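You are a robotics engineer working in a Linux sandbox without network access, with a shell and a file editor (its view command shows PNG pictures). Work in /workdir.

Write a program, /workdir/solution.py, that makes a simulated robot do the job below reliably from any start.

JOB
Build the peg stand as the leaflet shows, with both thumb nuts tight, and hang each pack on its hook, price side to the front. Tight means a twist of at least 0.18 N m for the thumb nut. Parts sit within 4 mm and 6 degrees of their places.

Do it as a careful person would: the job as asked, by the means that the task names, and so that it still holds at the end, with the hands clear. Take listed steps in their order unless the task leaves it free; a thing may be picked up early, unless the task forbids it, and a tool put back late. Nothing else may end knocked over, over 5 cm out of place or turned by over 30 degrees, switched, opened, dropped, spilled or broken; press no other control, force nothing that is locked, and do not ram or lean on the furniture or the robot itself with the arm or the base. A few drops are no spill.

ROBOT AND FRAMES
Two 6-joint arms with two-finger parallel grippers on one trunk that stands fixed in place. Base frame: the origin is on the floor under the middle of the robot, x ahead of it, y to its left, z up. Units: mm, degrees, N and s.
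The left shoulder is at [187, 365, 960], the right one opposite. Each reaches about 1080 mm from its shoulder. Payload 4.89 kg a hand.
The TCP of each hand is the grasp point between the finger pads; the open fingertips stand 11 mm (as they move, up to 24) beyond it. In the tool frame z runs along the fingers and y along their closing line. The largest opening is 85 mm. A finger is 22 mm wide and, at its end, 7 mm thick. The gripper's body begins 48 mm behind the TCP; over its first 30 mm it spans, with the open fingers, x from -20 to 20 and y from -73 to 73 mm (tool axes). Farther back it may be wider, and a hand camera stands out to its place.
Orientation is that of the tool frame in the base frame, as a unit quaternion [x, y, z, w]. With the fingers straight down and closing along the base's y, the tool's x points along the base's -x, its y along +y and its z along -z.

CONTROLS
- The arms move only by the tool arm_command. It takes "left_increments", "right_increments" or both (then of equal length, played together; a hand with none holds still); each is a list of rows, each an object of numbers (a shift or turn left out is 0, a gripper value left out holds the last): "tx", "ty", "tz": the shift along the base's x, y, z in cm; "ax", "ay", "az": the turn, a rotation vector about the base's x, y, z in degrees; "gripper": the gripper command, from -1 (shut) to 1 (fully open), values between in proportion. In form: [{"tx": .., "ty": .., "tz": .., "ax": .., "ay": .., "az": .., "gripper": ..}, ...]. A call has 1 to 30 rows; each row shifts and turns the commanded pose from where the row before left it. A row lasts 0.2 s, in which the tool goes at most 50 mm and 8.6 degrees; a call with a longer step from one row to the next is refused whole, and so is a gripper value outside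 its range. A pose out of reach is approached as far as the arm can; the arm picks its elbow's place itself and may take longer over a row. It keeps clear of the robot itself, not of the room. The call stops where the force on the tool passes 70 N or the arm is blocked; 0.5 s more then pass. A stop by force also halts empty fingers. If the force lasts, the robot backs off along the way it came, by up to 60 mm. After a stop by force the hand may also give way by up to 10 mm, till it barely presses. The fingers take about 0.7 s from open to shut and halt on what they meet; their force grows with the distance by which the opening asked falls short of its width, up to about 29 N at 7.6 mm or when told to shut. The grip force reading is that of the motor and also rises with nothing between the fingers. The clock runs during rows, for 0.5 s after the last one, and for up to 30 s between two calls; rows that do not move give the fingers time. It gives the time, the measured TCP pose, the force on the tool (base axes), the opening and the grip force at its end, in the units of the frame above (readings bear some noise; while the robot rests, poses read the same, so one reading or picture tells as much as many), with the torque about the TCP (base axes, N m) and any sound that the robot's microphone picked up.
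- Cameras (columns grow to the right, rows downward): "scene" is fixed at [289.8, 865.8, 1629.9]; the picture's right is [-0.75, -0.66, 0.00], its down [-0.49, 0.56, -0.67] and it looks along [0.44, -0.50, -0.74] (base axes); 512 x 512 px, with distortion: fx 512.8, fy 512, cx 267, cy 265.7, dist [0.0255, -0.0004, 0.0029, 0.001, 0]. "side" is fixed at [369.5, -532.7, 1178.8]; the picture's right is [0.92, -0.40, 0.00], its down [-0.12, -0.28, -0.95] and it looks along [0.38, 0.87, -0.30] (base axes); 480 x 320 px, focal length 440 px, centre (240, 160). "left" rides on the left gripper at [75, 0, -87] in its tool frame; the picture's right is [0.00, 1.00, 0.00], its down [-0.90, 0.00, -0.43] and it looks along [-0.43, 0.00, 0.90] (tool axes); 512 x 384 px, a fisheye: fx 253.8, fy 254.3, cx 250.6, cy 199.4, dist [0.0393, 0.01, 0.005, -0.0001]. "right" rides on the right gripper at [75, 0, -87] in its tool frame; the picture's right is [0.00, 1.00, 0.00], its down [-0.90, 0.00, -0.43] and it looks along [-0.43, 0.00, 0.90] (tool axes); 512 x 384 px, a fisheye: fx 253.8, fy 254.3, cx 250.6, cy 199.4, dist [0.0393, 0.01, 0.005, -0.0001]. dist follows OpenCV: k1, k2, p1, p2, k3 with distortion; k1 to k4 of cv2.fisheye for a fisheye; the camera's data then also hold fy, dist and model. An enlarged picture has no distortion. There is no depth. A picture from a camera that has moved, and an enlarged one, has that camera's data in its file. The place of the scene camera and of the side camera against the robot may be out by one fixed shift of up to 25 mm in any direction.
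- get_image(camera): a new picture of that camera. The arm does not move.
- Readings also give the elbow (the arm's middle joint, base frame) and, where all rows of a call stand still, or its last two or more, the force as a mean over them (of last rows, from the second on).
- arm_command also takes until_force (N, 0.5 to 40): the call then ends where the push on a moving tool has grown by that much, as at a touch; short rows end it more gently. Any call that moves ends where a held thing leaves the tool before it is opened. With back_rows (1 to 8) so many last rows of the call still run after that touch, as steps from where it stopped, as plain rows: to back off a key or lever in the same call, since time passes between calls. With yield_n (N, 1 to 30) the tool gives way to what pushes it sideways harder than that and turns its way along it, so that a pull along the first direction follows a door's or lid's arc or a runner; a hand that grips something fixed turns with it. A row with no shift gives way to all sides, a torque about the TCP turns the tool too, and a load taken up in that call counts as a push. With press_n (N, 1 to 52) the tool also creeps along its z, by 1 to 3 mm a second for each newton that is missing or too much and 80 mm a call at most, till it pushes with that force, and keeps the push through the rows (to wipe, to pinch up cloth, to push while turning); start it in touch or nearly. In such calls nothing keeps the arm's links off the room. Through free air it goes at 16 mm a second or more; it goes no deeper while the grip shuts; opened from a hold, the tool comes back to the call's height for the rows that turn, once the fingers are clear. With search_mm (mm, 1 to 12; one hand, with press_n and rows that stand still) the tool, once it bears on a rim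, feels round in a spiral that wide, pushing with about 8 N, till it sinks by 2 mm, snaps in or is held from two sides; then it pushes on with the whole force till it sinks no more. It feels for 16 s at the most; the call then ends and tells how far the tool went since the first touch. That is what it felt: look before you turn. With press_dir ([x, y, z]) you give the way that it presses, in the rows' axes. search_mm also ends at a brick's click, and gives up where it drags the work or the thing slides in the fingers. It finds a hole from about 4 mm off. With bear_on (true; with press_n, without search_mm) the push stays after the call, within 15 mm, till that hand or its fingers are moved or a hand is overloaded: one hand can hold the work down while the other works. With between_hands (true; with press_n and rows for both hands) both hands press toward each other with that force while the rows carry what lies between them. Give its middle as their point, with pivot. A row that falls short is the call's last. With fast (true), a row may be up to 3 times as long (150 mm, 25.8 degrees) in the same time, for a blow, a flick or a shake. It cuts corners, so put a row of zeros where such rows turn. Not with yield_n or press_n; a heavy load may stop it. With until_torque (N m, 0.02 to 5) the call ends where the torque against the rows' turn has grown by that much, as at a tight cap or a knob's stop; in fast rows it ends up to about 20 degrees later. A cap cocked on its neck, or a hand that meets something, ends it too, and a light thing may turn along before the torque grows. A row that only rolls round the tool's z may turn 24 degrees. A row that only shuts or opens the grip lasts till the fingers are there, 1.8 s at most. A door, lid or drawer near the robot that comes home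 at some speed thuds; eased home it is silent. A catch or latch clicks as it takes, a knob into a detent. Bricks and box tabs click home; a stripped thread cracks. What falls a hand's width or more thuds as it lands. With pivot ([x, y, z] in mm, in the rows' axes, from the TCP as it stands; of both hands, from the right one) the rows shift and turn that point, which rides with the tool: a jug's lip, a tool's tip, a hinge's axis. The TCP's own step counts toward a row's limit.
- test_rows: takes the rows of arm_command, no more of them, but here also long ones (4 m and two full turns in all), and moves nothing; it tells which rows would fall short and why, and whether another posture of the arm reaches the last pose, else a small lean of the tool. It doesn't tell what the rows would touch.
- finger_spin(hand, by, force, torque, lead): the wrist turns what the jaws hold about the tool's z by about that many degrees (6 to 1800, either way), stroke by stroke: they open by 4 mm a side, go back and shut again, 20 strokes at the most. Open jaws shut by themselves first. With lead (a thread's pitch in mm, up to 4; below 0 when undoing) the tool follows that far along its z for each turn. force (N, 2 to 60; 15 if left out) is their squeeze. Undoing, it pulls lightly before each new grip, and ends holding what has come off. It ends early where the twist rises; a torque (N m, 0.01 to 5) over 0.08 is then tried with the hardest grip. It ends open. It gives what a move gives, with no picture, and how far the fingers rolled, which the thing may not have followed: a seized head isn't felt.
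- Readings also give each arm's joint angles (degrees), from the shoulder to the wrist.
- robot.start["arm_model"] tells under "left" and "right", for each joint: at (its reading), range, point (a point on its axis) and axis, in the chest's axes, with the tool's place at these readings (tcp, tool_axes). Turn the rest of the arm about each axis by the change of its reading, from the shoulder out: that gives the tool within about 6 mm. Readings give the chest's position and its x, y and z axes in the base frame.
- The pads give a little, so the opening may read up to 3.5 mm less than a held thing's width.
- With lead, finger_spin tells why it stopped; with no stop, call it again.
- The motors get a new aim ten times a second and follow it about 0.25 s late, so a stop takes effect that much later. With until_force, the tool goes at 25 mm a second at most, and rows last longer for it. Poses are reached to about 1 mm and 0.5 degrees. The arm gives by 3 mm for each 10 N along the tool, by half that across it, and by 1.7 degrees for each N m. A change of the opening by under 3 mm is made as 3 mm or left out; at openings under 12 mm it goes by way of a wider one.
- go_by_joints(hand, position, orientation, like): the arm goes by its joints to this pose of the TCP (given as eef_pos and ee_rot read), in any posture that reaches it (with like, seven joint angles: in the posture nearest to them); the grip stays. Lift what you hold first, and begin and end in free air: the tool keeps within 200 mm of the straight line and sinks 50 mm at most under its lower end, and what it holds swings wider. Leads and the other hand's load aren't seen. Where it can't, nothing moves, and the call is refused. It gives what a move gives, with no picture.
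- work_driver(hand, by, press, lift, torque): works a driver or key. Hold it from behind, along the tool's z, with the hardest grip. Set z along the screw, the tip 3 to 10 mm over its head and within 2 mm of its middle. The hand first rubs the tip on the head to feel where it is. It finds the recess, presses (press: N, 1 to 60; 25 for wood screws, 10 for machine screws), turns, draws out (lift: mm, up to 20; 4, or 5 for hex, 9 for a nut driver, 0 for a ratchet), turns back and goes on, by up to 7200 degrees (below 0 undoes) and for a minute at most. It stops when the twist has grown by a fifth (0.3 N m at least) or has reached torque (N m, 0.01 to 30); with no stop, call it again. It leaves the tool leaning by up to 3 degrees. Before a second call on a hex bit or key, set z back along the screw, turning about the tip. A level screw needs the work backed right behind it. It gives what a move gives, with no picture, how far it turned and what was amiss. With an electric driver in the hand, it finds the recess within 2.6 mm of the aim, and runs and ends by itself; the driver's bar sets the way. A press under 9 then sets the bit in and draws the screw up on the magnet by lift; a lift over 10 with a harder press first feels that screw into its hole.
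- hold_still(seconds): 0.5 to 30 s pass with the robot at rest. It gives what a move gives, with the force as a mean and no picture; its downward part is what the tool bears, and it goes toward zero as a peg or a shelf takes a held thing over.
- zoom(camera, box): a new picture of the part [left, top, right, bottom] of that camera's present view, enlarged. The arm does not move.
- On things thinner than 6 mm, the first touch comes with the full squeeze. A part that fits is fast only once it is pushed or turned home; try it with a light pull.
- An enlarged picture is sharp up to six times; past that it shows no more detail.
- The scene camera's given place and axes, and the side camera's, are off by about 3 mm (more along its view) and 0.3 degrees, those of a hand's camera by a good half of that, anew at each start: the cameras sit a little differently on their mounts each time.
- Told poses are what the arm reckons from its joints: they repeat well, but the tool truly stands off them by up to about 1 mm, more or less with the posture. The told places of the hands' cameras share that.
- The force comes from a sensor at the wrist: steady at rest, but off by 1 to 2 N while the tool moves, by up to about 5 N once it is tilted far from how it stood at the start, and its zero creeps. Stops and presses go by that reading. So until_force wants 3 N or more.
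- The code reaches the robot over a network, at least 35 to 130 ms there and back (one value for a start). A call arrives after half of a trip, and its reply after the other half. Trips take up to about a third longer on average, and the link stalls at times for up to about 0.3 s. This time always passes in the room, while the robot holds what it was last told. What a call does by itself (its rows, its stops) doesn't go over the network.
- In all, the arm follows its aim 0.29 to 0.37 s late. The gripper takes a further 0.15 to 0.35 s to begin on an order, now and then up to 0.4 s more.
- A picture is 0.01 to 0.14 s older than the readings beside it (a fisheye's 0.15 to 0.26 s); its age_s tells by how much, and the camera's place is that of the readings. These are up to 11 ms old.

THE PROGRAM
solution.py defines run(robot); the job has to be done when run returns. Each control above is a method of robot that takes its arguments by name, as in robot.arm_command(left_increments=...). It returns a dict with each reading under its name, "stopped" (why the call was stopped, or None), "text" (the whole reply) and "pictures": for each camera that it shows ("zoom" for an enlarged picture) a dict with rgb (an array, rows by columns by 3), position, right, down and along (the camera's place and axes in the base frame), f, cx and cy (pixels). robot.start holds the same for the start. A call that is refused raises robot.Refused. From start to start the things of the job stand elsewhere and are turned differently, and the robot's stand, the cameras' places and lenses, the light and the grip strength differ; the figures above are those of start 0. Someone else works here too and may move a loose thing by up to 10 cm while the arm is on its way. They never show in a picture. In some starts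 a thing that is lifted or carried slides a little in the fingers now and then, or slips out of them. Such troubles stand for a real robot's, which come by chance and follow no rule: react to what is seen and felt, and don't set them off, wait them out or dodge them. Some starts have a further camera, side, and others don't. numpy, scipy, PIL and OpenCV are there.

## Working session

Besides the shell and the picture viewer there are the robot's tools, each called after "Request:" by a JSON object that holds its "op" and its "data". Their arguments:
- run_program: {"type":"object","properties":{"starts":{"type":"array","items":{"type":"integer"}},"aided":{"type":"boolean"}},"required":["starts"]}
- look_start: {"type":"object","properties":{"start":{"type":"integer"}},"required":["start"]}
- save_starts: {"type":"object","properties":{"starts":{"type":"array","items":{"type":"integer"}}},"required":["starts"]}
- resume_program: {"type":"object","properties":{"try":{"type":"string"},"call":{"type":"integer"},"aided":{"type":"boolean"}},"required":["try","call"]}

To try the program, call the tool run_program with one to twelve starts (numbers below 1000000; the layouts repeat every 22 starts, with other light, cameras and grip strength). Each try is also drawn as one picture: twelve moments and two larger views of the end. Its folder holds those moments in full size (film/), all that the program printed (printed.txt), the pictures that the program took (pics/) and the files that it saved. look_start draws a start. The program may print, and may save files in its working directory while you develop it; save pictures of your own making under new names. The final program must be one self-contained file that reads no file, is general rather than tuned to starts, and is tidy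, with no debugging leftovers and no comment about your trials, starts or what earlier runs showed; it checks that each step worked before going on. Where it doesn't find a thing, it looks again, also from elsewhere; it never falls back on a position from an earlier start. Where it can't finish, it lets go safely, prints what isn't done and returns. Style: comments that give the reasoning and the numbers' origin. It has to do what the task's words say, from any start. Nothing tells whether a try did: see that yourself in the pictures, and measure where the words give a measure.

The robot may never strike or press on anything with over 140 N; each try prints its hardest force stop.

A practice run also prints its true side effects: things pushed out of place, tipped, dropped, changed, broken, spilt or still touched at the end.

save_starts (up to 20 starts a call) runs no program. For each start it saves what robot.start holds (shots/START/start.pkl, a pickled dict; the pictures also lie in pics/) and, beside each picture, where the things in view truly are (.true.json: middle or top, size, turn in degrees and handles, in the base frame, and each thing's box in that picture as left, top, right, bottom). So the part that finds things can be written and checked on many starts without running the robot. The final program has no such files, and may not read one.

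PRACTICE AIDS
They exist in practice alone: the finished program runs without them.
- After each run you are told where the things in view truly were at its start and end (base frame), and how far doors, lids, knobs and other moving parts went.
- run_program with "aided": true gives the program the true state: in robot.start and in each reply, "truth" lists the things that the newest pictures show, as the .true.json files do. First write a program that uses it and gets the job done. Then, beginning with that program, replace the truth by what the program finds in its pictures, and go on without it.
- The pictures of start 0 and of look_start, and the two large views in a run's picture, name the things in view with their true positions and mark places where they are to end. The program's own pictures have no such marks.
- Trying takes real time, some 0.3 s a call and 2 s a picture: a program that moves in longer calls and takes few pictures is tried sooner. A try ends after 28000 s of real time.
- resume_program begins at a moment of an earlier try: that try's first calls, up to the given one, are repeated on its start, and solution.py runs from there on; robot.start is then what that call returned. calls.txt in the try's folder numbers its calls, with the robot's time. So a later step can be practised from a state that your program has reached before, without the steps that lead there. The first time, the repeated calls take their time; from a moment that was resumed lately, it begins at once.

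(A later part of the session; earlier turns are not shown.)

```bash
cd /workdir; cmp solution.py final_v5.py && cmp solution.py runs/044_start139/solution.py && echo "solution.py is the tried file"; grep -n -E '#dev|open\(|pickle|truth|np\.load|imread' solution.py; grep -n '^import\|^from' solution.py; for d in runs/043_* runs/044_*; do echo $d slips $(grep -c 'left the tool' $d/printed.txt) spins $(grep -c finger_spin $d/calls.txt); done; python3 - <<'EOF'
from PIL import Image, ImageDraw
import glob
S=[150,151,152,153,132,139]
W=Image.new('RGB',(3*400,2*400))
for i,s in enumerate(S):
    f=sorted(glob.glob(f'/workdir/runs/044_start{s}/film/*'))[-1]
    im=Image.open(f).convert('RGB').crop((120,0,520,400))
    ImageDraw.Draw(im).text((4,4),str(s),fill='yellow')
    W.paste(im,(400*(i%3),400*(i//3)))
W.save('/tmp/ends.png')
EOF
```

```text
solution.py is the tried file
17:import collections
18:import contextlib
19:import copy
20:import functools
21:import itertools
23:import cv2
24:import numpy as np
25:from scipy.spatial.transform import Rotation
runs/043_start112 slips 3 spins 4
runs/043_start114 slips 0 spins 4
runs/043_start118 slips 0 spins 4
runs/043_start119 slips 0 spins 4
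runs/043_start121 slips 1 spins 4
runs/043_start126 slips 3 spins 4
runs/043_start133 slips 1 spins 4
runs/043_start138 slips 0 spins 4
runs/043_start144 slips 0 spins 4
runs/043_start146 slips 2 spins 4
runs/043_start147 slips 0 spins 4
runs/043_start149 slips 2 spins 4
runs/044_start132 slips 0 spins 4
runs/044_start139 slips 3 spins 4
runs/044_start150 slips 0 spins 4
runs/044_start151 slips 2 spins 4
runs/044_start152 slips 0 spins 4
runs/044_start153 slips 0 spins 4
```

View /tmp/ends.png

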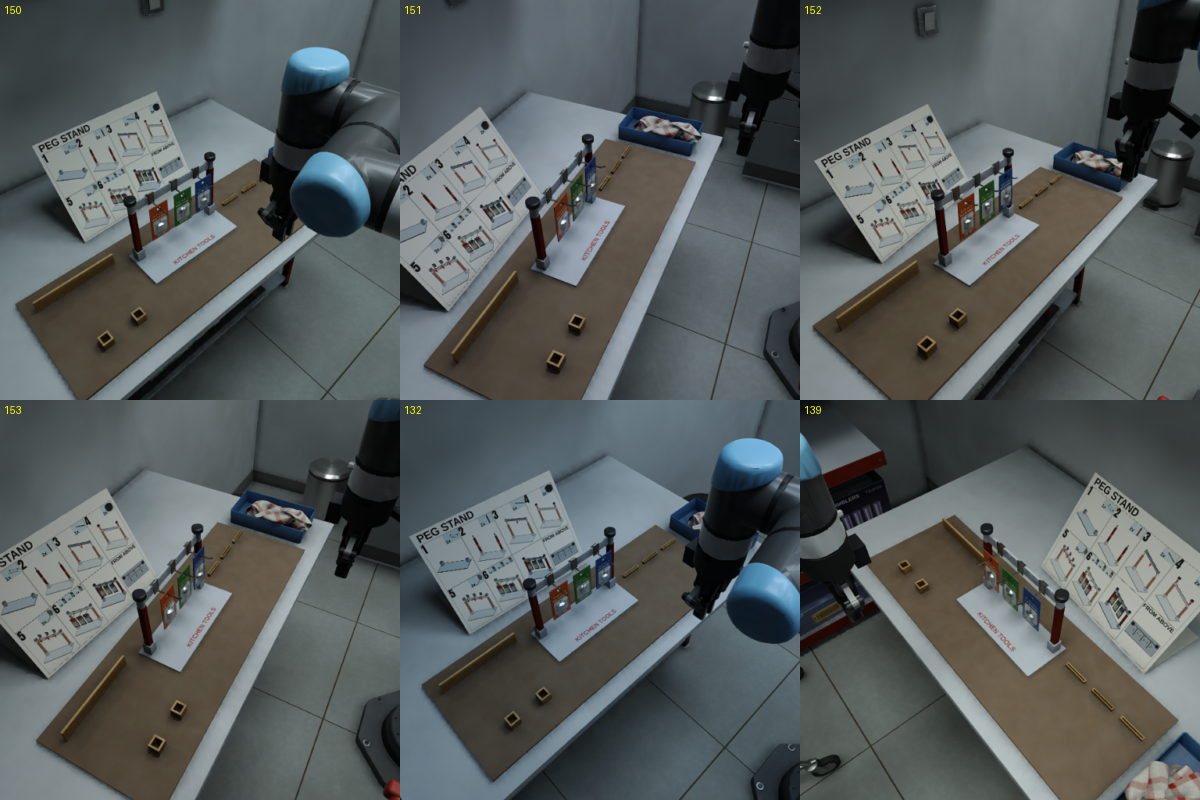

